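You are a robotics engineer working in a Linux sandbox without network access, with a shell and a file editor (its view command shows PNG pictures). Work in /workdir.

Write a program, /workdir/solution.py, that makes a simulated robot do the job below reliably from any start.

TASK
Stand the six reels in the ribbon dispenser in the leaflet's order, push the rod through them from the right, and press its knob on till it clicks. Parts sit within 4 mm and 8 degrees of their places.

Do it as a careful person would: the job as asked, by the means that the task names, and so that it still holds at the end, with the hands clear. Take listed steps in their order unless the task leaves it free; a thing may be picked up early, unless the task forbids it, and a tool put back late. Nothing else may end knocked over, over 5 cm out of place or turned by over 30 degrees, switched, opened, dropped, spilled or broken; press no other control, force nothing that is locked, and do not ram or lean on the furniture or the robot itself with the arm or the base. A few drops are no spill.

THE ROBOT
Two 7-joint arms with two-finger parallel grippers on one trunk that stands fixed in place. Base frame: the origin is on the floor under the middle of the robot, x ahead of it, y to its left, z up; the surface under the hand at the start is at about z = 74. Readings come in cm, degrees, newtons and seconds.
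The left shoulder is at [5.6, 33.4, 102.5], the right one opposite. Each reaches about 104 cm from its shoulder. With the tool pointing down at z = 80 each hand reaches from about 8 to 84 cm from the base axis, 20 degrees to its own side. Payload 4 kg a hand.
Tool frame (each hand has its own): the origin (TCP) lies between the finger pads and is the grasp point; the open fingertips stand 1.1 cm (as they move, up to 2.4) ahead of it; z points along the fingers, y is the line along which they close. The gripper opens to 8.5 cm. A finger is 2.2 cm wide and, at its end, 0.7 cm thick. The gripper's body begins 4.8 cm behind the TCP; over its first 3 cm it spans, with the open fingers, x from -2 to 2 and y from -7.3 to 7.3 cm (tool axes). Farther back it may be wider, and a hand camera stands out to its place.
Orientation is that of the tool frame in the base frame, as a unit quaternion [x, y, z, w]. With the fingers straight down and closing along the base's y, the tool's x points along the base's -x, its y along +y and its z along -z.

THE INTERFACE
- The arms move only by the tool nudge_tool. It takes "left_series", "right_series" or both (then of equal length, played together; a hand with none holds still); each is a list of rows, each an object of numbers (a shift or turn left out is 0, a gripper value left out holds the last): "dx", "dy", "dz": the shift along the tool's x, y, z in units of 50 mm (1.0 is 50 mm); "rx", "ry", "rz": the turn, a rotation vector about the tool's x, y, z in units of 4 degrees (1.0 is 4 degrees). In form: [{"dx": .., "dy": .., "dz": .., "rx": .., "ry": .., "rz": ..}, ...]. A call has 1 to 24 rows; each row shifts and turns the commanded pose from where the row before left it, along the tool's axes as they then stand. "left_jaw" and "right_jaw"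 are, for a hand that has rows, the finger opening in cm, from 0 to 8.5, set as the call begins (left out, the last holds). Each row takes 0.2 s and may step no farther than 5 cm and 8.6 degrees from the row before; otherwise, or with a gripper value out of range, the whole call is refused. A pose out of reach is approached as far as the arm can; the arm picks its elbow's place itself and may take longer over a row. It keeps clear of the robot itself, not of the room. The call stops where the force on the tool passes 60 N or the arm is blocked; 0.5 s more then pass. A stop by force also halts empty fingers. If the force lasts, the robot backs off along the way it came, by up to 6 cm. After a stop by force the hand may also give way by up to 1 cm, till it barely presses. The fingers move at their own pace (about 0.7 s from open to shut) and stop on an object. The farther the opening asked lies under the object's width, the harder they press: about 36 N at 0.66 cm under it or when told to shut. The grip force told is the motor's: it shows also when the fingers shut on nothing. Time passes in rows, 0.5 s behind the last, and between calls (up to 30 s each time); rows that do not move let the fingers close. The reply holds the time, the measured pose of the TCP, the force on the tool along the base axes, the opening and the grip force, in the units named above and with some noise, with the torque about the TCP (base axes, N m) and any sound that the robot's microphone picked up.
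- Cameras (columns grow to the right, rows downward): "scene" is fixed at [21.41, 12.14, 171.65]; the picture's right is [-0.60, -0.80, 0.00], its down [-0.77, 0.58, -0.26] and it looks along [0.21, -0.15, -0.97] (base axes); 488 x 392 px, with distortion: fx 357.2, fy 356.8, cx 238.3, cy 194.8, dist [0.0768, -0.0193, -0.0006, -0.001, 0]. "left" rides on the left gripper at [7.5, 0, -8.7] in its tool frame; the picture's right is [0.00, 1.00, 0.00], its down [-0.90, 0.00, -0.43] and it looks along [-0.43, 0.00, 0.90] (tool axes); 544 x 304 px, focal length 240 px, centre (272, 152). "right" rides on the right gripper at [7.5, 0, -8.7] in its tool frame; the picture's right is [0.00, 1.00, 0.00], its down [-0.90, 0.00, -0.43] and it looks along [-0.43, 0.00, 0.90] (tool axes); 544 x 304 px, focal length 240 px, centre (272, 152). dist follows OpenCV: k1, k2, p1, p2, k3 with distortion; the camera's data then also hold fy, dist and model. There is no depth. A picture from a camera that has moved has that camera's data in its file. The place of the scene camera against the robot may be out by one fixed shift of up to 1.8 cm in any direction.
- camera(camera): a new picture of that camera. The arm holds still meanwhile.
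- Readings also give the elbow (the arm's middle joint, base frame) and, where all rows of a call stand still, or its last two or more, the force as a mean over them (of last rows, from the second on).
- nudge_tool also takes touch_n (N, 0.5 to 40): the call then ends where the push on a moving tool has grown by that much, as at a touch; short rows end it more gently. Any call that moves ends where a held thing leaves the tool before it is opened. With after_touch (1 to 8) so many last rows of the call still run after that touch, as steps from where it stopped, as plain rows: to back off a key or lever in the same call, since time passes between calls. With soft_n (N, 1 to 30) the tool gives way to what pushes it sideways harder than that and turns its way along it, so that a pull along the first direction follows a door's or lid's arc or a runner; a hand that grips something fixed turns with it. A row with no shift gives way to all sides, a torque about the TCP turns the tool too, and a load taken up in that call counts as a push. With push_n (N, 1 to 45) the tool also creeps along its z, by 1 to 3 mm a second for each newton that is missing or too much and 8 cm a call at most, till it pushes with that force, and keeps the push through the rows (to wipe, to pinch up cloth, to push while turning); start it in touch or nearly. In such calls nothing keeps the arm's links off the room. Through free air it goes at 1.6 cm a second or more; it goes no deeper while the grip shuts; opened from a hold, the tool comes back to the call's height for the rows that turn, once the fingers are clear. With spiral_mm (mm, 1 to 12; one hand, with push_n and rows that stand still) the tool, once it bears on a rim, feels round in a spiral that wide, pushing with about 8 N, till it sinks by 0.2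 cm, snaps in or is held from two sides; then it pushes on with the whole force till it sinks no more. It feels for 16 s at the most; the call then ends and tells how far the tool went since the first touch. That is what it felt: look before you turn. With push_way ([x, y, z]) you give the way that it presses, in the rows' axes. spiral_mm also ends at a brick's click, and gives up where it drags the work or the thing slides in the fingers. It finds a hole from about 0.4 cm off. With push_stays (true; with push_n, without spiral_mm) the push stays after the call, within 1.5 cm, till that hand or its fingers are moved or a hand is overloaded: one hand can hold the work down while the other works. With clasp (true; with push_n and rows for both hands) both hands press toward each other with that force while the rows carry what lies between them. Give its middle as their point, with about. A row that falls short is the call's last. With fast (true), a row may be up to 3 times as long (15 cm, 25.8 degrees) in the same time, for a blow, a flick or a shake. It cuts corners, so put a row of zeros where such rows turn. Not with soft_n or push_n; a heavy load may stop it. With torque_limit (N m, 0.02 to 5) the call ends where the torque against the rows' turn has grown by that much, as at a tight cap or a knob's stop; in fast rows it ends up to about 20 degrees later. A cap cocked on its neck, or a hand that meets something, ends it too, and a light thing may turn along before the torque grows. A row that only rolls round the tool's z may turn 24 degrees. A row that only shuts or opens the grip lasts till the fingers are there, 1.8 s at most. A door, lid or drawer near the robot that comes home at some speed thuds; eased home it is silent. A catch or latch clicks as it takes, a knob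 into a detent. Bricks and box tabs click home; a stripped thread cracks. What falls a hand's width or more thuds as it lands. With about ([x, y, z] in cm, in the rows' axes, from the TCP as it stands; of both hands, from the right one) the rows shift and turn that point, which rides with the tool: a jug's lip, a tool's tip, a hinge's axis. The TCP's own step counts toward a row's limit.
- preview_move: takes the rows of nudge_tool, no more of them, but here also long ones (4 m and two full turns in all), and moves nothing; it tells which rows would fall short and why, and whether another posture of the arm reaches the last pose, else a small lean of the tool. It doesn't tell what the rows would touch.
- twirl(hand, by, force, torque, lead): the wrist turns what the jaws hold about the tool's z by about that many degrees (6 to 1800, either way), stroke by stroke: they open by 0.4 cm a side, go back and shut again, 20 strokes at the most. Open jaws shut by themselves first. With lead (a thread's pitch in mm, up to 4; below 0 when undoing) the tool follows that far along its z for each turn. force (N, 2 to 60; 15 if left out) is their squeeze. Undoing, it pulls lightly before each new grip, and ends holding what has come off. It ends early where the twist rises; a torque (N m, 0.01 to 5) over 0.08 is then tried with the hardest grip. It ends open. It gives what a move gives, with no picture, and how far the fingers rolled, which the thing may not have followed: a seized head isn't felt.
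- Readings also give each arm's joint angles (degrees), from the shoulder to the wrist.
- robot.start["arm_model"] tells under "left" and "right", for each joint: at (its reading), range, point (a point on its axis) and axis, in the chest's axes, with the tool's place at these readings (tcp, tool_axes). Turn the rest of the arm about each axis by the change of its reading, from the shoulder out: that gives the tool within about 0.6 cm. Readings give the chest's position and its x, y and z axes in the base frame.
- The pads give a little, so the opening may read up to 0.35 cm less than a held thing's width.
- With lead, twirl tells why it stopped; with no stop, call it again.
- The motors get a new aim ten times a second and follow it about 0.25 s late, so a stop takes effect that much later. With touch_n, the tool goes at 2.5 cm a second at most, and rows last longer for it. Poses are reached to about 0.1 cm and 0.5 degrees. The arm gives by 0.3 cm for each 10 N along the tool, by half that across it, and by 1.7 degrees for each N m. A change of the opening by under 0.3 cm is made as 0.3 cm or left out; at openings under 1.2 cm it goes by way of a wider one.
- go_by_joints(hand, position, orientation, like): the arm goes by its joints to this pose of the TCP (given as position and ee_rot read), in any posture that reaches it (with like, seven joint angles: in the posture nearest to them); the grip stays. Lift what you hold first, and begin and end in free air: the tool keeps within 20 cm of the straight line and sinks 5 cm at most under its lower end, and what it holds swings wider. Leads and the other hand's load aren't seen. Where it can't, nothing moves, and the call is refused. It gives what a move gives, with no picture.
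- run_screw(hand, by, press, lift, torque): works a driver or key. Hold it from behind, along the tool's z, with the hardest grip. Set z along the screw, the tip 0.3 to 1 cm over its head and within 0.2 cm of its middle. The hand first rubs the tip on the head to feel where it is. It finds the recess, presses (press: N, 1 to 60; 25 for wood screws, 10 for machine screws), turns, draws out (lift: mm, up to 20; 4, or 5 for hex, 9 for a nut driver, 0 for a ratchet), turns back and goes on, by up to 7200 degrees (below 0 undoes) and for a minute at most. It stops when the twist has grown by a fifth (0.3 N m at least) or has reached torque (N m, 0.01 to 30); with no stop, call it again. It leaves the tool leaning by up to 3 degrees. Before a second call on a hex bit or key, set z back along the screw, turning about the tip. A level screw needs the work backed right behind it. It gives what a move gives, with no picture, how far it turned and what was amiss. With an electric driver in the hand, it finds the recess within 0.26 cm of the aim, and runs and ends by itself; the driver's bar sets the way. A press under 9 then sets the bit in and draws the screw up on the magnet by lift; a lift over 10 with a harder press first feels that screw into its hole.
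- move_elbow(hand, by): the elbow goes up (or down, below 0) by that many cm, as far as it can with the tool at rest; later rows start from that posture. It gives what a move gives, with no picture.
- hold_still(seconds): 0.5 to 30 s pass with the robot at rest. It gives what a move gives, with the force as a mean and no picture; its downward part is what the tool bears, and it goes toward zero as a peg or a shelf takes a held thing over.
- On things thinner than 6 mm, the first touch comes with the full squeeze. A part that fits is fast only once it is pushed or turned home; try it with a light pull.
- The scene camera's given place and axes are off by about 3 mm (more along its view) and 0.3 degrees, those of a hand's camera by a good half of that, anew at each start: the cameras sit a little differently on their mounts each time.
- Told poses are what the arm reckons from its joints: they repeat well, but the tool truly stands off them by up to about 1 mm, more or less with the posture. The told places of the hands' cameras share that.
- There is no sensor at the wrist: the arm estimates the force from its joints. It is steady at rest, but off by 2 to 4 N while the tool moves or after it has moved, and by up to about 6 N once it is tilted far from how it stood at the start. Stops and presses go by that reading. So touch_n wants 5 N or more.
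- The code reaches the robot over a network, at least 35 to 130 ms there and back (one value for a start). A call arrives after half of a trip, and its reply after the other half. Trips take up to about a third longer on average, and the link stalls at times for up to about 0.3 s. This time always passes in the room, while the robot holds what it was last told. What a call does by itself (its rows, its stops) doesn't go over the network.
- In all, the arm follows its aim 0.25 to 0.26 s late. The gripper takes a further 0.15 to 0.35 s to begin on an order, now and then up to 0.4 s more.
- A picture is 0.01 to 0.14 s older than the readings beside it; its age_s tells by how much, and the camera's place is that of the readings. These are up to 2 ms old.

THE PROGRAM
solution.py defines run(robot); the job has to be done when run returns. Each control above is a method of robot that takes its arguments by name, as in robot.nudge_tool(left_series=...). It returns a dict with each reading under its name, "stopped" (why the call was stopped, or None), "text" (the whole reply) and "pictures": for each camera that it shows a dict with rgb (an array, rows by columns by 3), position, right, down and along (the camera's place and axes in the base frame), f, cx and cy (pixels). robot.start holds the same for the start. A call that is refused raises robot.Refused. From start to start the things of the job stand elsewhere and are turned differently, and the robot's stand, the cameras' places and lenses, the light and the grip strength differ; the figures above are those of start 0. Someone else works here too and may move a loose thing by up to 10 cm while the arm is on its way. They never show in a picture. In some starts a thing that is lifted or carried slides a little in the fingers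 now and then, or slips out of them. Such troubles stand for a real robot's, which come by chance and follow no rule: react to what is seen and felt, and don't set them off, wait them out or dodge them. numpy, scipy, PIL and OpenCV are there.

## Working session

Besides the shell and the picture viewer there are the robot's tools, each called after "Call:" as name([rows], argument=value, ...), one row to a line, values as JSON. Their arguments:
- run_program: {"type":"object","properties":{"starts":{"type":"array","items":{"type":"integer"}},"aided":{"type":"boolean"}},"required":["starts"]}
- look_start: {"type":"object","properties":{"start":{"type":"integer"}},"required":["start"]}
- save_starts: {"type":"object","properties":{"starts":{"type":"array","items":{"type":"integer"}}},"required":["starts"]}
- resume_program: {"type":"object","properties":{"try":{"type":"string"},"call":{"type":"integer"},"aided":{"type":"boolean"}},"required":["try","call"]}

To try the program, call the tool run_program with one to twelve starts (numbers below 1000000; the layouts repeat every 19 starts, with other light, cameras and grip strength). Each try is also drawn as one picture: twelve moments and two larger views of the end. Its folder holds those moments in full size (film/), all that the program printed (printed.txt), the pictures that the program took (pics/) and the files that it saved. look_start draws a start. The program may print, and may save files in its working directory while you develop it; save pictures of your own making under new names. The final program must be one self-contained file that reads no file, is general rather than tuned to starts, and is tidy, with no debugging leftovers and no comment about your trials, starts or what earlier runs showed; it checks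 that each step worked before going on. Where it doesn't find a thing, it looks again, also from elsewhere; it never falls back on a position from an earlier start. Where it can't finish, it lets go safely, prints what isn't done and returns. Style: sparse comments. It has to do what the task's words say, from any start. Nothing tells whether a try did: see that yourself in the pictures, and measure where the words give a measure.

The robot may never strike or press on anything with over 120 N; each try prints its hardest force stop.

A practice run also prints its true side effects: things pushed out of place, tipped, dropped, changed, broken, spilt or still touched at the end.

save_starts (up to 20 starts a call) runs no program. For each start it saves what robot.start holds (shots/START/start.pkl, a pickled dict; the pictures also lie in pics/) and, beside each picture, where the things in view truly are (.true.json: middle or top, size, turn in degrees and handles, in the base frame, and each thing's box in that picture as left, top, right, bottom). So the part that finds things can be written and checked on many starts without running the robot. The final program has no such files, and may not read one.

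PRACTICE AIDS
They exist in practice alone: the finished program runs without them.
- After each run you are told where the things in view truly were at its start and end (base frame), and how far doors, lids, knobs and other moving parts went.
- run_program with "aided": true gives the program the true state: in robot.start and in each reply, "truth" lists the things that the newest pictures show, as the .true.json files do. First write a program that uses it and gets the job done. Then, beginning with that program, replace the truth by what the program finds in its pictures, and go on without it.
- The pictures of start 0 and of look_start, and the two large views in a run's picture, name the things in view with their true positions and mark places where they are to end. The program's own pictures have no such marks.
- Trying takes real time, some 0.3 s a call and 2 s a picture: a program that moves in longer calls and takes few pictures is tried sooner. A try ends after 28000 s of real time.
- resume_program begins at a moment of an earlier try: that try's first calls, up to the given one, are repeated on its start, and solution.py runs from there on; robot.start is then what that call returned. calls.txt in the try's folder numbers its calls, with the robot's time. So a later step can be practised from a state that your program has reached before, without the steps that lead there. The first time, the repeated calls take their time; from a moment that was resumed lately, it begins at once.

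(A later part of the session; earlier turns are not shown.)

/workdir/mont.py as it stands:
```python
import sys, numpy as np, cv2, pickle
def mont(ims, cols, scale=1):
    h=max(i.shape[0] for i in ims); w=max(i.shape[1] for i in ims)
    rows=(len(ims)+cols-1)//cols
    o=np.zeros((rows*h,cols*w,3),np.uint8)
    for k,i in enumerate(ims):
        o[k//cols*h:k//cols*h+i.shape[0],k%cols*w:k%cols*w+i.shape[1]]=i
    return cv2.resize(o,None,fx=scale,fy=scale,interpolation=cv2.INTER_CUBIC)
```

```bash
cd /workdir && sed -n 1,420p src/c_job.py
```

```text
REEL_GRIP = facing((0, 0, 2.8), 0)
KNOB_GRIP = facing((0, 0.4, fingertip(2) - 0.55), 270)
CRADLE_HEIGHT = 0.6
DROP = 1.0
TRIES = 5


class Job:
    def __init__(self, robot):
        self.rig = Rig(robot)
        self.left, self.right = self.rig.left, self.rig.right
        self.board = self.dispenser = self.order = None
        self.seen, self.handled, self.seated = {}, collections.Counter(), set()
        self.rod_in = self.threaded = self.snapped = False

    # Looking

    def look(self, hand):
        view = hand.view()
        hand.mat_chroma = view.balance(self.board, hand.mat_chroma)
        return view

    def park(self, hand):
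        goal = facing((40, self.board[1, 3] + 43 * hand.sign, TABLE_Z + 28), 90 * hand.sign)
        if apart(hand.aim, goal)[0] > 1:
            hand.travel(goal, jaw=OPEN)

    def call_up(self, hand):
        """Make room for a hand, unless the other one is holding something."""
        if not hand.other.load:
            self.park(hand.other)
        return hand

    def overviews(self, hand):
        """Pictures of the board, the first from over its middle."""
        for x, y, height in ((3, 0, 31), (3, 20 * hand.sign, 27), (3, -15 * hand.sign, 27), (-5, 0, 31), (12, 0, 29)):
            taken = carry(inverse(self.board), origin(hand.other.pose))[1]
            y = hand.sign * max(hand.sign * y, hand.sign * taken + 24)
            hand.travel(hand.easy(self.board @ shift(x, y), facing((0, 0, height), 0, 10)), jaw=OPEN)
            yield self.look(hand)

    def slot(self, index):
        return shift(0, (2.5 - index) * SLOT_PITCH)

    def contents(self):
        return [(SHAPES[self.order[index]], self.slot(index)) for index in self.seated]

    def loads(self):
        return [(SHAPES[hand.load], hand.held) for hand in (self.left, self.right) if hand.load in SHAPES]

    def assembly(self):
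        return [(shape, self.dispenser @ pose) for shape, pose in [(DISPENSER, shift()), *self.contents()]]

    def spot(self, view, name):
        if self.dispenser is not None:
            view.hide(carry(self.dispenser, np.vstack([solid.corners for solid in DISPENSER.solids])))
        if name == "rod":
            return find_rod(view, self.board)
        return find_round(view, SHAPES[name], self.board, CRADLE_HEIGHT * (name == "knob"))

    def search(self, hand, name):
        for view in self.overviews(self.call_up(hand)):
            pose = self.spot(view, name)
            if pose is not None:
                return pose
        raise Trouble(f"can't find the {name}")

    def search_dispenser(self, hand):
        """Find the dispenser anywhere on the board; returns the picture that shows it."""
        centre = carry(self.board, (5, 0, HOLE_HEIGHT))
        for count, view in enumerate(self.overviews(self.call_up(hand))):
            yaws = np.arange(-90, 90, 2.5) if count else np.arange(-30, 31, 2.5)
            pose, support = find_dispenser([view], centre, 26, yaws, self.contents(), (0,) if self.seated else (0, 180))
            if self.handled["dispenser"] and not self.seated:
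                tilted, its_support = tilted_dispenser(view, pose)
                if tilt_of(tilted) > 4 and its_support > support + 0.08:
                    pose, support = tilted, its_support
            if support > 0.58:
                self.dispenser = pose
                return view
        raise Trouble("can't find the dispenser")

    def track(self, views):
        """Bring the dispenser's pose up to date; returns how far it has moved, or None if it is lost."""
        pose, support = follow_dispenser(views, self.dispenser, self.contents(), self.loads())
        if support < 0.62:
            yaws = yaw_of(self.dispenser) + np.arange(-30, 31, 2.5)
            found = find_dispenser(views, origin(self.dispenser), 12, yaws, self.contents())
            if found[1] > support + 0.08:
                pose, support = found
        if support < 0.5:
            return None
        moved = max(apart(self.dispenser @ shift(0, y), pose @ shift(0, y))[0] for y in (HALF_LENGTH, -HALF_LENGTH))
        self.dispenser = pose
        return moved

    def hover(self, hand, aim):
        """Go to the pose that `aim` gives for the dispenser where it now is; returns the picture from there."""
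        for _ in range(4):
            hand.travel(aim(), jaw=None if hand.load else OPEN)
            view = self.look(hand)
            moved = self.track([view])
            if moved is None:
                if hand.load:
                    break
                self.search_dispenser(hand)
            elif moved < 1.5:
                return view
        raise Trouble("lost sight of the dispenser")

    # Getting ready

    def find_board(self):
        views = []
        for hand in (self.left, self.right):
            hand.calibrate(self.rig.reply["pictures"][hand.side])
            views.append(hand.view(self.rig.reply["pictures"][hand.side]))
        for hand in (self.left, self.right):
            hand.settle()
        for x, y in ((0, 0), (50, -15), (65, -15), (40, -15), (55, -35), (55, 5)):
            if x:
                self.right.travel(self.right.easy(shift(x, y, TABLE_Z), facing((0, 0, 33), 0)))
                views = views[-2:] + [self.right.view()]
            self.board, support = find_board(views, (50, -10, TABLE_Z + BOARD_HEIGHT))
            if support > 0.5:
                view = next(self.overviews(self.call_up(self.right)))
                self.board, support = find_board([view], origin(self.board))
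                if support > 0.5:
                    return
        raise Trouble("can't find the board")

    def read_leaflet(self):
        hand, readings = self.call_up(self.right), collections.Counter()
        for y, distance in ((-11, 16), (-2, 14), (-20, 14), (-11, 11), (7, 14), (-29, 14), (-2, 10), (-20, 10)):
            frame = self.board @ shift(24, y, 5.5)
            hand.travel(hand.easy(frame, facing((0, 0, 0), 0, -25) @ back(distance), (0, -20, 0)), jaw=OPEN)
            view = hand.view()
            view.chroma -= hand.mat_chroma
            order = read_order(view, frame[2, 3])
            if order:
                readings[tuple(order)] += 1
            if 2 in readings.values():
                break
        if not readings:
            raise Trouble("can't read the leaflet")
        self.order = max(readings, key=readings.get)

    def is_straight(self):
        place = inverse(self.board) @ self.dispenser
        return abs(yaw_of(place)) < 5 and tilt_of(place) < 3 and 4.5 < place[0, 3] < 12.6 and -8 < place[1, 3] < 14

    def straighten(self):
        """Have the dispenser stand as in the leaflet: label to the front, with room at both ends."""
        hand = self.call_up(self.right)

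        def toward(point):
            return self.dispenser @ spin(Z * 180 * (carry(inverse(self.dispenser), point)[0] > 0))

        for _ in range(5):
            view = self.hover(hand, lambda: hand.easy(toward(hand.shoulder * (1, 0, 0)), facing((0, 0, 0), 0, -15) @ back(12)))
            front = toward(origin(view.eye))
            self.dispenser = front @ spin(Z * 180 * (not labelled(view, front)))
            if self.is_straight():
                return
            place = inverse(self.board) @ self.dispenser
            flipped = abs(yaw_of(place)) > 90
            goal = self.board @ shift(np.clip(place[0, 3], 6.5, 10), np.clip(place[1, 3], -5, 11), HOLE_HEIGHT)
            grasp = self.dispenser @ facing((0, 0, -0.4), -90)
            if hand.stretch(grasp) > 1:
                goal = self.board @ shift(6.5, np.clip(place[1, 3], -5, 3), HOLE_HEIGHT) @ spin(Z * 180 * flipped)
                grasp = hand.easy(self.dispenser @ spin(Z * 180 * flipped), facing((0, 0, -0.4), -90), (35, 0, 0))
            self.take(hand, "dispenser", self.dispenser, grasp, OPEN, 2 * HALF_WIDTH)
            way = [shift(0, 0, 0.8) @ pose for pose in (self.dispenser, goal)]
            if apart(self.dispenser, goal)[1] > 30 or apart(self.dispenser, goal)[0] > 5 or tilt_of(place) > 3:
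                middle = carry(self.board, (4, np.clip(place[1, 3], -3, 3), HOLE_HEIGHT))
                way = [self.dispenser, placed(middle, yaw_of(self.dispenser)), placed(middle, yaw_of(goal)), goal]
                way = [shift(0, 0, 4.5) @ pose for pose in way]
            hand.go(*(pose @ inverse(hand.grip) for pose in way), step=2)
            hand.taken_at = goal @ inverse(hand.grip)
            self.set_down(hand)
            self.dispenser = goal
        raise Trouble("can't set the dispenser straight")

    # Handling

    def take(self, hand, name, pose, grasp, jaw, width):
        self.handled[name] += 1
        hand.travel(grasp @ back(4), jaw=jaw)
        if not hand.move(grasp, step=1, touch_n=8) and apart(hand.pose, grasp)[0] > 0.3:
            hand.go(grasp @ back(4))
            raise Trouble(f"the fingers met something beside the {name}")
        hand.set_jaw(width - 0.8)
        print("   grip", name, hand.opening, hand.reading("grasp_force"))
        if not -0.37 < hand.opening - width < 0.2 or hand.reading("grasp_force") < 12:
            self.release(hand, jaw)
            raise Trouble(f"missed the {name}")
        # The fingers have centred it and set it square.
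        slip = origin(inverse(grasp) @ hand.pose) * (1, 0, 1)
        hand.load, hand.grip, hand.taken_at = name, shift(*-slip) @ inverse(grasp) @ pose, grasp

    def release(self, hand, jaw):
        hand.load = None
        hand.set_jaw(min(OPEN, jaw))
        hand.go(hand.aim @ back(4.5), step=2)

    def set_down(self, hand):
        hand.move(shift(0, 0, -0.1) @ hand.taken_at, step=1, touch_n=8)
        self.release(hand, hand.opening + 1.7)

    def put_back(self, hand):
        """Let go of whatever is held, where it is safe, and lift the hand."""
        with contextlib.suppress(Trouble):
            if hand.load == "rod" and self.rod_in or hand.load == "knob" and self.snapped:
                self.release(hand, 3.4)
            elif hand.load:
                hand.travel(shift(0, 0, 3) @ hand.taken_at)
        with contextlib.suppress(Trouble):
            if hand.load:
                self.set_down(hand)
        with contextlib.suppress(Trouble):
            hand.move(shift(0, 0, max(0, TRAVEL_Z - hand.aim[2, 3])) @ hand.aim)

    def turn_over(self, hand, name, pose):
        """Set a part that stands on a face on its rim, in a free place of the board."""
        radius = SHAPES[name].parts[0].radius
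        things = self.assembly() + [(SHAPES[other], at) for other, at in self.seen.items() if at is not None]
        relative = facing((-0.5, 0, 1.5 + ground(self.board, origin(pose)) - pose[2, 3]), 0, -35)
        relative = relative @ back(fingertip(2 * radius) - 0.7)

        def merit(frame):
            tool = frame @ relative
            outward = tool[:2, 2] @ unit(origin(tool) - hand.shoulder)[:2]
            return 4 * min(clearance(tool, 2 * radius + 2, things), 1.5) - max(hand.stretch(tool), -5) + 3 * outward

        yaws = np.arange(0, 360, 15) + 5 * self.handled[name]
        start = max((placed(origin(pose), yaw) for yaw in yaws), key=merit)
        goal = max((self.board @ placed((-9, y, radius), yaw) @ spin(Y * 90) for y in (0, 6, -6) for yaw in yaws), key=merit)
        self.take(hand, name, start @ spin(X * 90), start @ relative, 2 * radius + 2, 2 * radius)
        hand.travel(shift(0, 0, 2) @ goal @ relative, step=3)
        hand.taken_at = goal @ relative
        self.set_down(hand)
        self.seen[name] = goal @ spin(X * 90)

    def close_in(self, hand, name, viewpoint):
        """Find a loose part and look at it from close by, till it is where it was expected."""
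        pose = self.seen.pop(name, None)
        for _ in range(5):
            if pose is None:
                pose = self.search(hand, name)
            self.call_up(hand).travel(viewpoint(pose), jaw=OPEN)
            view = self.look(hand)
            expected, pose = pose, self.spot(view, name)
            if pose is not None and apart(viewpoint(pose), viewpoint(expected))[0] < 2:
                return pose, view
        raise Trouble(f"can't get a good look at the {name}")

    # The reels

    def handiest(self, *poses):
        return min((self.right, self.left), key=lambda hand: sum(max(0, hand.span(pose @ REEL_GRIP) - 58) ** 2
                                                                 for pose in poses))

    def take_reel(self, name, goal):
        """Returns the hand that holds it."""
        for _ in range(3):
            if self.seen.get(name) is None:
                self.seen[name] = self.search(self.right, name)
            hand = self.handiest(self.seen[name], goal)
            reel, _ = self.close_in(hand, name, lambda pose: hand.easy(shift(*origin(pose)), REEL_GRIP @ back(6.7)))
            if abs(rise_of(reel)) < 45:
                grasp = hand.easy(placed(origin(reel), wrap(yaw_of(reel), 70 * hand.sign, 180)), REEL_GRIP)
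                jaw = REEL_WIDTH + (2, 2, 0.9)[self.handled[name] % 3]
                self.take(hand, name, grasp @ inverse(REEL_GRIP), grasp, jaw, REEL_WIDTH)
                return hand
            self.turn_over(hand, name, reel)
        raise Trouble(f"can't stand the {name} reel up")

    def stand_reel(self, index):
        name, hand = self.order[index], self.right
        strayed = self.handled[name] and self.seen.get(name) is None
        free = sorted(set(range(6)) - self.seated, key=lambda slot: abs(slot - index))
        found = next((slot for slot in free if strayed and self.stands(self.call_up(hand), name, slot)), None)
        if found == index:
            self.seated.add(index)
            return
        if found is None:
            hand = self.take_reel(name, self.dispenser @ self.slot(index))
        else:
            grasp = hand.easy(self.dispenser @ self.slot(found), REEL_GRIP @ back(0.7))
            self.take(hand, name, grasp @ inverse(REEL_GRIP @ back(0.7)), grasp, REEL_WIDTH + 0.8, REEL_WIDTH)

        def over(height):
            return hand.easy(shift(0, 0, height) @ self.dispenser @ self.slot(index), inverse(hand.grip))

        self.hover(hand, lambda: over(7))
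        hand.go(over(6))
        # A reel that has slid down in the fingers meets the floor early.
        if not hand.move(over(DROP), step=1, touch_n=8) and apart(hand.pose, over(DROP))[0] > 1.4:
            raise Trouble(f"the {name} reel doesn't go into its slot")
        self.release(hand, REEL_WIDTH + 0.5)
        if not self.stands(hand, name, index):
            raise Trouble(f"the {name} reel doesn't stand in its slot")
        self.seated.add(index)

    def stands(self, hand, name, index):
        """Whether a reel stands in a slot. It is viewed aslant, so that an empty slot shows wood."""
        view = self.hover(hand, lambda: hand.easy(self.dispenser @ self.slot(index), shift(0, 5, 7.2) @ REEL_GRIP))
        return filled(view, name, self.dispenser @ self.slot(index)) > 0.65

    # The rod

    def watch(self, y, yaw):
        """Where the left hand looks at a point on the dispenser's axis."""
        return self.left.easy(self.dispenser @ shift(0, y), facing((0, 0, 0), yaw, -12, -8) @ back(9.5), (-30, -25, 0))

    def grip_rod(self, rod, support):
        if support < 0.4:
            raise Trouble("can't see the rod well")
        point = carry(rod, -Y * (SHAFT_LENGTH + HANDLE_LENGTH - 1.5))
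        depth = np.clip(point[2] - ground(self.board, point) - 0.5, 0.5, 1.2)
        relative = facing(carry(inverse(rod), point), -270, 0, 15) @ back(fingertip(2 * HANDLE_RADIUS) - depth)
        self.take(self.right, "rod", rod, rod @ relative, 3.5, 2 * HANDLE_RADIUS)

    def bring_rod(self):
        """Take the rod by its handle and hold it in front of the dispenser's right hole."""
        hand = self.right

        def viewpoint(pose, yaw=0):
            return hand.easy(shift(*carry(pose, -Y * 19)), facing((0, 0, 12), yaw))

        rod, view = self.close_in(hand, "rod", viewpoint)
        hand.travel(viewpoint(rod, -180))
        self.grip_rod(*fit([view, self.look(hand)], SHAPES["rod"], rod, [0.5, 0.5, 0.6, 2, 0, 2], WIDE,
                           blockers=self.assembly()))
        hand.go(shift(0, 0, self.dispenser[2, 3] + 4.5 - hand.held[2, 3]) @ hand.aim, step=1.5)
        self.hover(self.left, lambda: self.watch(0, 0) @ back(5))
        if not self.is_straight():
            raise Trouble("the dispenser has been moved")
        hand.go(shift(0, 0, 4.5) @ self.rod_at(-HALF_LENGTH - 2.5), step=3)
        hand.go(self.rod_at(-HALF_LENGTH - 2.5), step=1.5)

    def retake_rod(self):
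        """Grip the rod again where it sticks in the dispenser."""
        hand = self.call_up(self.right)
        views = [self.hover(hand, lambda: hand.easy(self.dispenser @ shift(0, -18), facing((0, 0, 14), yaw)))
                 for yaw in (0, -180)]
        starts = [self.dispenser @ placed(-Y * HALF_LENGTH, 0, rise) @ shift(0, depth)
                  for depth in np.arange(SHAFT_LENGTH, 0, -1) for rise in (0, 5, 10)]
        self.grip_rod(*best_fit(views, HANDLE, starts, [0.5, 0.6, 0.6, 2, 0, 1], WIDE, about=starts[0] @ shift(0, -26),
                                blockers=self.assembly()))
        hand.go(self.rod_at(self.along(hand)), step=0.5)
        if self.threaded:
            self.slide(hand, KNOB_SEAT - 0.05, touch_n=12)

    def rod_at(self, y):
        return self.right.easy(self.dispenser @ shift(0, y), inverse(self.right.grip))

    def along(self, hand):
        """How far the held thing's origin is along the dispenser's axis."""
        return carry(inverse(self.dispenser), origin(hand.held))[1]

    def measure_rod(self):
        """Measure the held rod against the dispenser from two sides; returns how far its tip is off the axis."""
        left, views = self.left, []
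        for yaw in (0, 180) if left.angles(left.aim)[0] < 90 else (180, 0):
            left.go(self.watch(-HALF_LENGTH, yaw))
            views.append(self.look(left))
        moved = self.track(views)
        if moved is None or moved > 2:
            raise Trouble("the dispenser isn't where it was")
        for view in views:
            pose, _ = fit([view], DISPENSER, self.dispenser, [0.1] * 6, (2, 1.5, 1.2), view.eye, self.assembly()[1:])
            view.eye = self.dispenser @ inverse(pose) @ view.eye
        starts = [self.right.pose @ spin(Y * droop) @ self.right.grip for droop in (0, -2, 2, -4, 4, -6, 6)]
        rod, support = best_fit(views, SHAFT, starts, [0.5, 0.3, 0.5, 2, 0, 2], WIDE,
                                blockers=self.assembly())
        r = inverse(self.dispenser) @ rod
        print("   rod to dispenser", origin(r), yaw_of(r), rise_of(r), support, "change", origin(inverse(self.right.held) @ rod))
        if support < 0.4:
            raise Trouble("can't see the rod's tip")
        self.right.grip = inverse(self.right.pose) @ rod
        return np.hypot(*carry(inverse(self.dispenser), origin(rod))[::2])

    def aim_rod(self, y, slant):
        """Lay the rod along the dispenser's axis, turned by `slant`, with its tip at y."""
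        hand, axis = self.right, (self.dispenser @ spin(slant))[:3, 1]
        for _ in range(8):
            skew = np.degrees(np.cross(hand.held[:3, 1], axis))
            if hand.held[:3, 1] @ axis < 0.96:
                raise Trouble("the rod lies askew in the hand")
            if np.linalg.norm(skew) < 0.15:
                break
            pivot, gain = origin(hand.held), 1 if np.linalg.norm(skew) > 0.6 else 0.6
            error = carry(self.dispenser, Y * y) - pivot
            hand.move(shift(*pivot + gain * error) @ spin(gain * skew) @ shift(*-pivot) @ hand.aim, step=1)
        hand.trim(carry(self.dispenser, Y * y), 0.04)
        r = inverse(self.dispenser) @ hand.held
        print("   aimed", _, origin(r), yaw_of(r), rise_of(r))

    def slide(self, hand, y, **options):
        """Move the held thing's origin along the dispenser's axis to y."""
        hand.move(shift(*self.dispenser[:3, 1] * (y - self.along(hand))) @ hand.aim, step=0.5, **options)

    def feed_rod(self, y):
        """Push the tip on to y; tells whether it got there without shoving the dispenser."""
        self.slide(self.right, y, touch_n=12)
        before = self.dispenser
        if self.track([self.look(self.left)]) is None:
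            raise Trouble("lost sight of the dispenser")
        self.dispenser = before @ shift(0, (inverse(before) @ self.dispenser)[1, 3])
        print("   fed", y, self.along(self.right))
        return self.along(self.right) > y - 0.45

    def thread_rod(self):
        left, right, door = self.left, self.right, -HALF_LENGTH - 0.8
        for slant in np.array([0 * X, 0 * X, X, -X, Z, -Z]) * 0.6:
            if self.rod_in:
                self.slide(right, door)
```

```bash
cd /workdir && sed -n 421,900p src/c_job.py
```

```text
                self.rod_in = False
            for _ in range(4):
                on_aim = self.measure_rod() < 0.15 and abs(self.along(right) - door) < 0.5
                self.aim_rod(door, slant)
                if on_aim:
                    break
            self.rod_in = True
            if self.feed_rod(-HALF_LENGTH + 1):
                left.go(self.watch(6, 180 * (left.angles(left.aim)[0] > 90)))
                if all(self.feed_rod(y) for y in (-4, 3, 10.2, 11.9)):
                    self.slide(right, KNOB_SEAT - 0.05, touch_n=12)
                    self.threaded = True
                    return
        self.slide(right, -HALF_LENGTH - 2.5)
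        self.rod_in = False
        raise Trouble("the rod doesn't go through")

    # The knob

    def take_knob(self):
        hand, heading = self.left, yaw_of(self.board)

        def viewpoint(pose, yaw=90):
            return hand.easy(placed(origin(pose), heading), facing((0, 0, 8), yaw))

        for _ in range(4):
            knob, view = self.close_in(hand, "knob", viewpoint)
            views = [view]
            for yaw in (180, 270):
                hand.go(viewpoint(knob, yaw))
                views.append(self.look(hand))
            starts = [placed(origin(knob), heading + yaw) for yaw in range(-90, 90, 30)] + [placed(origin(knob), 0, 90)]
            knob, support = best_fit(views, SHAPES["knob"], starts, [0.4, 0.4, 0.4, 3, 0, 6], WIDE)
            print("   knob", knob, support, bore_shade(views, knob), bore_shade(views, knob @ spin(Z * 180)))
            if support < 0.5:
                break
            if abs(rise_of(knob)) > 45:
                self.turn_over(hand, "knob", knob)
            elif abs(wrap(yaw_of(knob) - heading, 0, 180)) > 20:
                self.seen["knob"], heading = knob, wrap(yaw_of(knob), 0, 180)
            else:
                knob = max((knob, knob @ spin(Z * 180)), key=lambda pose: bore_shade(views, pose))
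                self.take(hand, "knob", knob, knob @ KNOB_GRIP, 3.4, 2 * KNOB_RADIUS)
                return
        raise Trouble("can't see the knob well")

    def knob_in_hand(self, view):
        """Where the held knob is seen, in the tool frame."""
        starts = [self.left.held @ shift(0, y, z) for y in (0, -0.25, 0.25, -0.5) for z in (0, -0.25)]
        pose, support = best_fit([view], BARE_KNOB, starts, [0.05, 0.3, 0.3, 0, 0, 0])
        print("   knob in hand", origin(inverse(self.left.held) @ pose), support)
        if support < 0.6:
            raise Trouble("the knob doesn't sit well in the hand")
        return carry(inverse(self.left.pose), origin(pose))

    def tip_aside(self, view):
        """How far to the side of the dispenser's axis the rod's tip is seen."""
        starts = [self.dispenser @ shift(x, self.along(self.right) + y) for x in (0, -0.35, 0.35) for y in (0, -0.3)]
        pose, support = best_fit([view], TIP, starts, [0.4, 0.4, 0, 0, 0, 0], (5, 4, 3, 2))
        print("   tip", origin(inverse(self.dispenser) @ pose), support)
        return carry(inverse(self.dispenser), origin(pose))[0] * (support > 0.5)

    def press_knob(self):
        hand, axis = self.left, self.dispenser[:3, 1]

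        def knob_at(y):
            return hand.easy(self.dispenser @ shift(0, y), inverse(hand.grip))

        def gap():
            return self.along(hand) - self.along(self.right)

        self.take_knob()
        seen_at = self.knob_in_hand(self.look(hand))
        hand.travel(knob_at(KNOB_SEAT + 4), height=TABLE_Z + 12, step=3)
        for x, z in ((0, 0), (0, -0.2), (0, 0.2), (0, -0.4), (0, 0.4), (0.2, 0), (-0.2, 0)):
            tip = self.along(self.right)
            hand.go(knob_at(tip + 2.7))
            view = self.look(hand)
            slid = self.knob_in_hand(view) - seen_at
            if np.linalg.norm(slid) > 0.14:
                hand.grip, seen_at = shift(*slid) @ hand.grip, seen_at + slid
            x += self.tip_aside(view)
            hand.go(knob_at(tip + 1.7))
            hand.trim(carry(self.dispenser, (x, tip + 1.7, z)), 0.04)
            self.slide(hand, tip + 0.25, touch_n=6)
            print("   knob on", x, z, gap(), hand.reading("force"))
            if gap() > 0.65:
                continue
            start = hand.aim
            self.rig.heard.clear()
            while np.dot(hand.reading("force"), axis) < 32 and gap() > -1 and apart(start, hand.aim)[0] < 5:
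                hand.move(shift(*-0.4 * axis) @ hand.aim, step=0.25)
                print("   press", hand.reading("force"), gap(), self.rig.heard)
                self.snapped = any("snap" in sound or "click" in sound for sound in self.rig.heard)
                if self.snapped:
                    break
            hand.move(start, step=0.5)
            if self.snapped:
                return
        raise Trouble("the knob doesn't click on")

    # The whole job

    def work(self):
        if self.board is None:
            self.find_board()
        if self.order is None:
            self.read_leaflet()
        if not self.rod_in:
            view = self.search_dispenser(self.right)
            self.seen = {name: self.spot(view, name) for name in SHAPES}
            self.straighten()
            for index in sorted(set(range(6)) - self.seated):
                self.stand_reel(index)
            self.bring_rod()
        elif not self.right.load:
            self.retake_rod()
        if not self.threaded:
            self.thread_rod()
        self.press_knob()

    def inspect(self):
        """Which parts are not seen in their places."""
        hand = self.call_up(self.left)
        view = self.hover(hand, lambda: hand.easy(self.dispenser, facing((0, 0, 0), 0, -5) @ back(13)))
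        missing = [f"the {name} reel" for index, name in enumerate(self.order)
                   if filled(view, name, self.dispenser @ self.slot(index)) < 0.5]
        seat = self.dispenser @ shift(0, KNOB_SEAT)
        for name, shape in (("the rod", HANDLE), ("the knob", SHAPES["knob"])):
            pose, support = fit([view], shape, seat, [0.2, 0.4, 0, 0, 0, 0], WIDE, blockers=self.assembly())
            print("   inspect", name, origin(inverse(seat) @ pose), support)
            if support < 0.3 or apart(pose, seat)[0] > 0.6:
                missing.append(name)
        return missing

    def undone(self):
        steps = [(f"the reel for slot {index + 1}", index in self.seated) for index in range(6)]
        return [name for name, done in (*steps, ("the rod", self.threaded), ("the knob", self.snapped)) if not done]


def run(robot):
    job, setbacks = Job(robot), collections.Counter()
    while job.undone() and setbacks[len(job.undone())] < TRIES:
        try:
            job.work()
        except Trouble as trouble:
            print(f"Setback: {trouble}.")
            setbacks[len(job.undone())] += 1
            job.put_back(job.left)
            if not job.rod_in:
                job.put_back(job.right)
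    for hand in (job.left, job.right):
        job.put_back(hand)
    undone = job.undone()
    try:
        undone = undone or job.inspect()
        if job.board is not None:
            for hand in (job.left, job.right):
                job.park(hand)
    except Trouble as trouble:
        print(f"Last look: {trouble}.")
    print("Not done: " + ", ".join(undone) + "." if undone else "Done.")
```

```bash
cd /workdir && ls runs | tail -12 && for s in 11 12 6; do echo == $s; grep -v "^      !" runs/025_start$s/log.txt | grep -n -E "DROP|Setback|spot|turn_over|grip" | cut -c1-190 | tail -42; done
```

```text
019_start26
019_start5
020_start5
021_start5
022_start5
023_start5
024_start0
024_start2
024_start4
025_start11
025_start12
025_start6
== 11
169:   spot v61 rod [35.83 -6.52 76.26] yaw 0.6 rise -0.1 TRUE [36.0, -20.5, 76.6] -179.0 90
173:   spot v63 brown [ 29.11 -27.61  75.49] yaw -70.5 rise 90.0 TRUE [28.9, -27.5, 76.1] 72.0 169
174:[179] turn_over right brown
176:   grip brown 5.64 29.20
177:Setback: missed the brown.
182:   spot v64 white None TRUE [46.2, -4.0, 78.5] -179.0 90
183:   spot v64 brown [ 28.91 -27.7   75.49] yaw 90.5 rise 90.0 TRUE [29.2, -27.4, 76.1] 72.0 168
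184:   spot v64 pink None TRUE [46.6, -14.1, 78.5] 1.0 90
185:   spot v64 purple [27.82  3.77 77.19] yaw 2.2 rise 0.0 TRUE [27.9, 3.6, 77.3] 1.0 90
186:   spot v64 teal None TRUE [46.3, -7.4, 78.5] -179.0 90
187:   spot v64 yellow None TRUE [46.4, -10.8, 78.4] -179.0 90
188:   spot v64 knob [35.56  4.32 75.59] yaw 40.4 rise 90.0 TRUE [35.6, 3.9, 76.2] 160.0 93
189:   spot v64 rod [35.75 -6.52 76.22] yaw 0.6 rise -0.1 TRUE [36.0, -20.5, 76.6] -179.0 90
194:   spot v66 brown [ 29.48 -27.47  75.49] yaw -125.5 rise 90.0 TRUE [29.2, -27.4, 76.1] 72.0 168
195:[192] turn_over right brown
197:   grip brown 5.43 32.20
198:Setback: the brown has slipped out of the right hand.
203:   spot v67 white None TRUE [46.2, -4.0, 78.5] -179.0 90
204:   spot v67 brown [ 28.67 -28.35  75.49] yaw -121.5 rise 90.0 TRUE [28.9, -28.1, 76.1] 67.0 169
205:   spot v67 pink None TRUE [46.6, -14.1, 78.5] 1.0 90
206:   spot v67 purple [27.83  3.71 77.19] yaw 2.0 rise -0.0 TRUE [27.9, 3.6, 77.3] 1.0 90
207:   spot v67 teal None TRUE [46.3, -7.4, 78.5] -179.0 90
208:   spot v67 yellow None TRUE [46.4, -10.8, 78.4] -179.0 90
209:   spot v67 knob [35.6   4.25 75.59] yaw 67.7 rise 90.0 TRUE [35.6, 3.9, 76.2] 160.0 93
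210:   spot v67 rod [35.8  -6.72 75.9 ] yaw 0.6 rise 0.3 TRUE [36.0, -20.5, 76.6] -179.0 90
214:   spot v69 brown [ 29.12 -28.08  75.49] yaw -90.1 rise 90.0 TRUE [28.9, -28.1, 76.1] 67.0 169
215:[206] turn_over right brown
217:   grip brown 5.59 27.90
218:Setback: the brown has slipped out of the right hand.
223:   spot v70 white None TRUE [46.2, -4.0, 78.5] -179.0 90
224:   spot v70 brown [27.29 -6.79 75.49] yaw -106.4 rise 90.0 TRUE [27.4, -6.9, 75.9] 87.0 172
225:   spot v70 pink None TRUE [46.6, -14.1, 78.5] 1.0 90
226:   spot v70 purple [27.89  3.74 77.19] yaw 0.7 rise 0.0 TRUE [27.9, 3.6, 77.3] 1.0 90
227:   spot v70 teal None TRUE [46.3, -7.4, 78.5] -179.0 90
228:   spot v70 yellow None TRUE [46.4, -10.8, 78.4] -179.0 90
229:   spot v70 knob [35.62  4.23 75.59] yaw 44.5 rise 90.0 TRUE [35.6, 3.9, 76.2] 160.0 93
230:   spot v70 rod [35.81 -6.71 75.82] yaw 0.5 rise 0.3 TRUE [36.0, -20.5, 76.6] -179.0 90
234:   spot v72 brown None TRUE [27.4, -6.9, 75.9] 87.0 172
236:   spot v73 brown [27.31 -6.76 75.49] yaw -152.5 rise 90.0 TRUE [27.4, -6.9, 75.9] 87.0 172
237:   spot v74 brown [27.06 -7.27 77.19] yaw 77.6 rise 0.0 TRUE [27.4, -6.9, 75.9] 87.0 172
239:   grip brown 1.25 0.10
240:Setback: missed the brown.
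== 12
45:   spot v13 teal [39.74 16.12 75.52] yaw 143.6 rise 90.0 TRUE [39.5, 16.2, 76.0] 90.0 161
46:   spot v14 teal [39.73 16.13 75.52] yaw 117.7 rise 90.0 TRUE [39.5, 16.2, 76.0] 90.0 161
47:[45] turn_over right teal
49:Setback: the right hand can't reach [36. 17. 80.].
54:   spot v15 white None TRUE [57.4, -1.2, 78.5] -1.0 90
55:   spot v15 brown [ 38.34 -27.44  77.22] yaw -1.3 rise 0.0 TRUE [38.3, -27.3, 77.3] -1.0 90
56:   spot v15 pink [39.08  1.92 77.22] yaw 2.4 rise -0.0 TRUE [39.0, 1.9, 77.3] -1.0 90
57:   spot v15 purple [39.22  7.06 77.22] yaw 1.6 rise -0.0 TRUE [39.1, 7.1, 77.3] -1.0 90
58:   spot v15 teal [39.84 14.82 77.22] yaw 12.1 rise -0.0 TRUE [39.5, 16.2, 76.0] 90.0 161
59:   spot v15 yellow [ 38.05 -37.83  77.22] yaw -1.3 rise -0.0 TRUE [38.0, -37.7, 77.3] -1.0 90
60:   spot v15 knob [46.97  7.33 75.62] yaw 64.7 rise 90.0 TRUE [46.8, 7.1, 76.2] 158.0 93
61:   spot v15 rod [46.77 -3.77 75.48] yaw -1.6 rise 0.0 TRUE [46.3, -17.3, 76.6] 179.0 90
65:   spot v17 teal [39.73 16.16 75.52] yaw 82.9 rise 90.0 TRUE [39.5, 16.2, 76.0] 90.0 161
66:   spot v18 teal [39.77 16.08 75.52] yaw 21.5 rise 90.0 TRUE [39.5, 16.2, 76.0] 90.0 161
67:[58] turn_over right teal
69:Setback: the right hand can't reach [36. 17. 80.].
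74:   spot v19 white None TRUE [57.4, -1.2, 78.5] -1.0 90
75:   spot v19 brown [ 38.31 -27.42  77.22] yaw -1.8 rise 0.0 TRUE [38.3, -27.3, 77.3] -1.0 90
76:   spot v19 pink [39.01  1.95 77.22] yaw 1.3 rise -0.0 TRUE [39.0, 1.9, 77.3] -1.0 90
77:   spot v19 purple [39.14  7.07 77.22] yaw 3.6 rise -0.0 TRUE [39.1, 7.1, 77.3] -1.0 90
78:   spot v19 teal [39.77 14.84 77.22] yaw 10.7 rise -0.0 TRUE [39.5, 16.2, 76.0] 90.0 161
79:   spot v19 yellow [ 38.03 -37.82  77.22] yaw -1.7 rise 0.0 TRUE [38.0, -37.7, 77.3] -1.0 90
80:   spot v19 knob [46.88  7.36 75.62] yaw 44.7 rise 90.0 TRUE [46.8, 7.1, 76.2] 158.0 93
81:   spot v19 rod [46.71 -3.59 75.85] yaw -1.5 rise 0.2 TRUE [46.3, -17.3, 76.6] 179.0 90
85:   spot v21 teal [39.75 16.14 75.52] yaw 27.6 rise 90.0 TRUE [39.5, 16.2, 76.0] 90.0 161
86:   spot v22 teal [39.74 16.13 75.52] yaw 118.9 rise 90.0 TRUE [39.5, 16.2, 76.0] 90.0 161
87:[71] turn_over right teal
89:   grip teal 5.73 19.90
90:Setback: missed the teal.
95:   spot v23 white None TRUE [57.4, -1.2, 78.5] -1.0 90
96:   spot v23 brown [ 38.28 -27.46  77.22] yaw -1.1 rise 0.0 TRUE [38.3, -27.3, 77.3] -1.0 90
97:   spot v23 pink [38.96  1.91 77.22] yaw 0.7 rise -0.0 TRUE [39.0, 1.9, 77.3] -1.0 90
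98:   spot v23 purple [39.13  7.05 77.22] yaw -1.9 rise -0.0 TRUE [39.1, 7.1, 77.3] -1.0 90
99:   spot v23 teal [39.76 14.79 77.22] yaw 9.8 rise -0.0 TRUE [39.6, 16.2, 76.0] 90.0 161
100:   spot v23 yellow [ 38.   -37.86  77.22] yaw -1.7 rise -0.0 TRUE [38.0, -37.7, 77.3] -1.0 90
101:   spot v23 knob [46.85  7.32 75.62] yaw 33.4 rise 90.0 TRUE [46.8, 7.1, 76.2] 158.0 93
102:   spot v23 rod [46.73 -3.63 75.81] yaw -1.6 rise 0.2 TRUE [46.3, -17.3, 76.6] 179.0 90
106:   spot v25 teal [39.68 16.16 75.52] yaw 87.0 rise 90.0 TRUE [39.6, 16.2, 76.0] 90.0 161
107:   spot v26 teal [39.77 16.12 75.52] yaw 64.2 rise 90.0 TRUE [39.6, 16.2, 76.0] 90.0 161
108:[87] turn_over right teal
110:   grip teal 5.63 20.00
111:Setback: missed the teal.
== 6
115:   spot v35 purple None TRUE [49.5, -3.3, 76.9] -79.0 33
117:   spot v36 purple [49.62 -3.38 75.55] yaw -101.7 rise 90.0 TRUE [49.5, -3.3, 76.9] -79.0 33
118:   spot v37 purple None TRUE [49.5, -3.3, 76.9] -79.0 33
120:   spot v38 purple [49.58 -3.4  75.55] yaw -93.3 rise 90.0 TRUE [49.5, -3.3, 76.9] -79.0 33
121:   spot v39 purple None TRUE [49.5, -3.3, 76.9] -79.0 33
122:Setback: can't get a good look at the purple.
127:   spot v40 white None TRUE [55.8, 1.6, 78.5] 1.0 90
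128:   spot v40 brown None TRUE [55.8, -11.9, 78.5] -1.0 90
129:   spot v40 pink None TRUE [55.8, -8.6, 78.4] 0.0 90
130:   spot v40 purple [49.58 -3.4  75.55] yaw -88.8 rise 90.0 TRUE [49.5, -3.3, 76.9] -79.0 33
131:   spot v40 teal None TRUE [55.9, -1.8, 78.5] 0.0 90
132:   spot v40 yellow None TRUE [55.9, -5.1, 78.4] 0.0 90
133:   spot v40 knob [47.14 16.11 75.65] yaw 47.5 rise 90.0 TRUE [47.2, 15.9, 76.2] 160.0 93
134:   spot v40 rod [47.31  5.36 76.23] yaw 0.3 rise -0.2 TRUE [47.4, -8.5, 76.6] -180.0 90
138:   spot v42 purple None TRUE [49.5, -3.3, 76.9] -79.0 33
140:   spot v43 purple [49.58 -3.38 75.55] yaw -92.8 rise 90.0 TRUE [49.5, -3.3, 76.9] -79.0 33
141:   spot v44 purple None TRUE [49.5, -3.3, 76.9] -79.0 33
143:   spot v45 purple [49.63 -3.32 75.55] yaw -106.8 rise 90.0 TRUE [49.5, -3.3, 76.9] -79.0 33
144:   spot v46 purple None TRUE [49.5, -3.3, 76.9] -79.0 33
146:   spot v47 purple [49.57 -3.44 75.55] yaw -88.2 rise 90.0 TRUE [49.5, -3.3, 76.9] -79.0 33
147:   spot v48 purple None TRUE [49.5, -3.3, 76.9] -79.0 33
149:   spot v49 purple [49.6  -3.44 75.55] yaw -107.5 rise 90.0 TRUE [49.5, -3.3, 76.9] -79.0 33
150:   spot v50 purple None TRUE [49.5, -3.3, 76.9] -79.0 33
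151:Setback: can't get a good look at the purple.
156:   spot v51 white None TRUE [55.8, 1.6, 78.5] 1.0 90
157:   spot v51 brown None TRUE [55.8, -11.9, 78.5] -1.0 90
158:   spot v51 pink None TRUE [55.8, -8.6, 78.4] 0.0 90
159:   spot v51 purple [49.59 -3.35 75.55] yaw -95.6 rise 90.0 TRUE [49.5, -3.3, 76.9] -79.0 33
160:   spot v51 teal None TRUE [55.9, -1.8, 78.5] 0.0 90
161:   spot v51 yellow None TRUE [55.9, -5.1, 78.4] 0.0 90
162:   spot v51 knob [47.18 16.21 75.65] yaw 51.9 rise 90.0 TRUE [47.2, 15.9, 76.2] 160.0 93
163:   spot v51 rod [47.33  5.29 75.93] yaw 0.4 rise 0.3 TRUE [47.4, -8.5, 76.6] -180.0 90
167:   spot v53 purple None TRUE [49.5, -3.3, 76.9] -79.0 33
169:   spot v54 purple [49.64 -3.4  75.55] yaw -105.5 rise 90.0 TRUE [49.5, -3.3, 76.9] -79.0 33
170:   spot v55 purple None TRUE [49.5, -3.3, 76.9] -79.0 33
172:   spot v56 purple [49.59 -3.37 75.55] yaw -102.1 rise 90.0 TRUE [49.5, -3.3, 76.9] -79.0 33
173:   spot v57 purple None TRUE [49.5, -3.3, 76.9] -79.0 33
175:   spot v58 purple [49.58 -3.4  75.55] yaw -99.6 rise 90.0 TRUE [49.5, -3.3, 76.9] -79.0 33
176:   spot v59 purple None TRUE [49.5, -3.3, 76.9] -79.0 33
178:   spot v60 purple [49.57 -3.37 75.55] yaw -99.0 rise 90.0 TRUE [49.5, -3.3, 76.9] -79.0 33
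179:   spot v61 purple None TRUE [49.5, -3.3, 76.9] -79.0 33
180:Setback: can't get a good look at the purple.
```

```bash
cd /workdir && grep -n -E "DROP|Setback|spot v[0-9]+ white" runs/025_start11/log.txt | cut -c1-170 | head -24
```

```text
8:   spot v5 white [ 28.11 -36.08  77.19] yaw 0.0 rise 0.0 TRUE [28.3, -36.0, 77.3] 1.0 90
19:   spot v7 white [ 28.41 -36.01  77.19] yaw 0.7 rise 0.0 TRUE [28.3, -36.0, 77.3] 1.0 90
23:DROP white [46.39 -7.4  83.37] yaw 0.5 rise 0.1
24:Setback: the white has slipped out of the right hand.
29:   spot v9 white [ 56.81 -27.45  76.59] yaw 75.5 rise -0.0 TRUE [46.5, -7.3, 78.5] 1.0 90
40:   spot v11 white None TRUE [46.5, -7.3, 78.5] 1.0 90
42:   spot v12 white None TRUE [46.5, -7.3, 78.5] 1.0 90
43:   spot v13 white None TRUE [46.5, -7.3, 78.5] 1.0 90
44:   spot v14 white [ 56.48 -33.82  76.59] yaw -36.7 rise -0.0 TRUE [46.5, -7.3, 78.5] 1.0 90
45:   spot v15 white None TRUE [46.5, -7.3, 78.5] 1.0 90
47:   spot v16 white None TRUE [46.5, -7.3, 78.5] 1.0 90
48:   spot v17 white None TRUE [46.5, -7.3, 78.5] 1.0 90
49:   spot v18 white [ 55.93 -33.8   76.59] yaw -37.1 rise -0.0 TRUE [46.5, -7.3, 78.5] 1.0 90
50:   spot v19 white None TRUE [46.5, -7.3, 78.5] 1.0 90
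52:   spot v20 white None TRUE [46.5, -7.3, 78.5] 1.0 90
53:   spot v21 white None TRUE [46.5, -7.3, 78.5] 1.0 90
54:   spot v22 white [ 56.69 -34.08  76.59] yaw -36.6 rise 0.0 TRUE [46.5, -7.3, 78.5] 1.0 90
55:   spot v23 white None TRUE [46.5, -7.3, 78.5] 1.0 90
57:   spot v24 white None TRUE [46.5, -7.3, 78.5] 1.0 90
58:   spot v25 white None TRUE [46.5, -7.3, 78.5] 1.0 90
59:   spot v26 white [ 56.38 -33.98  76.59] yaw -38.2 rise -0.0 TRUE [46.5, -7.3, 78.5] 1.0 90
60:   spot v27 white None TRUE [46.5, -7.3, 78.5] 1.0 90
61:Setback: can't get a good look at the white.
66:   spot v28 white [ 56.92 -27.11  76.59] yaw -101.6 rise 0.0 TRUE [46.5, -7.3, 78.5] 1.0 90
```

```bash
cd /workdir && python3 ov.py 25.11 p 9 14
```

```text
(no output)
```

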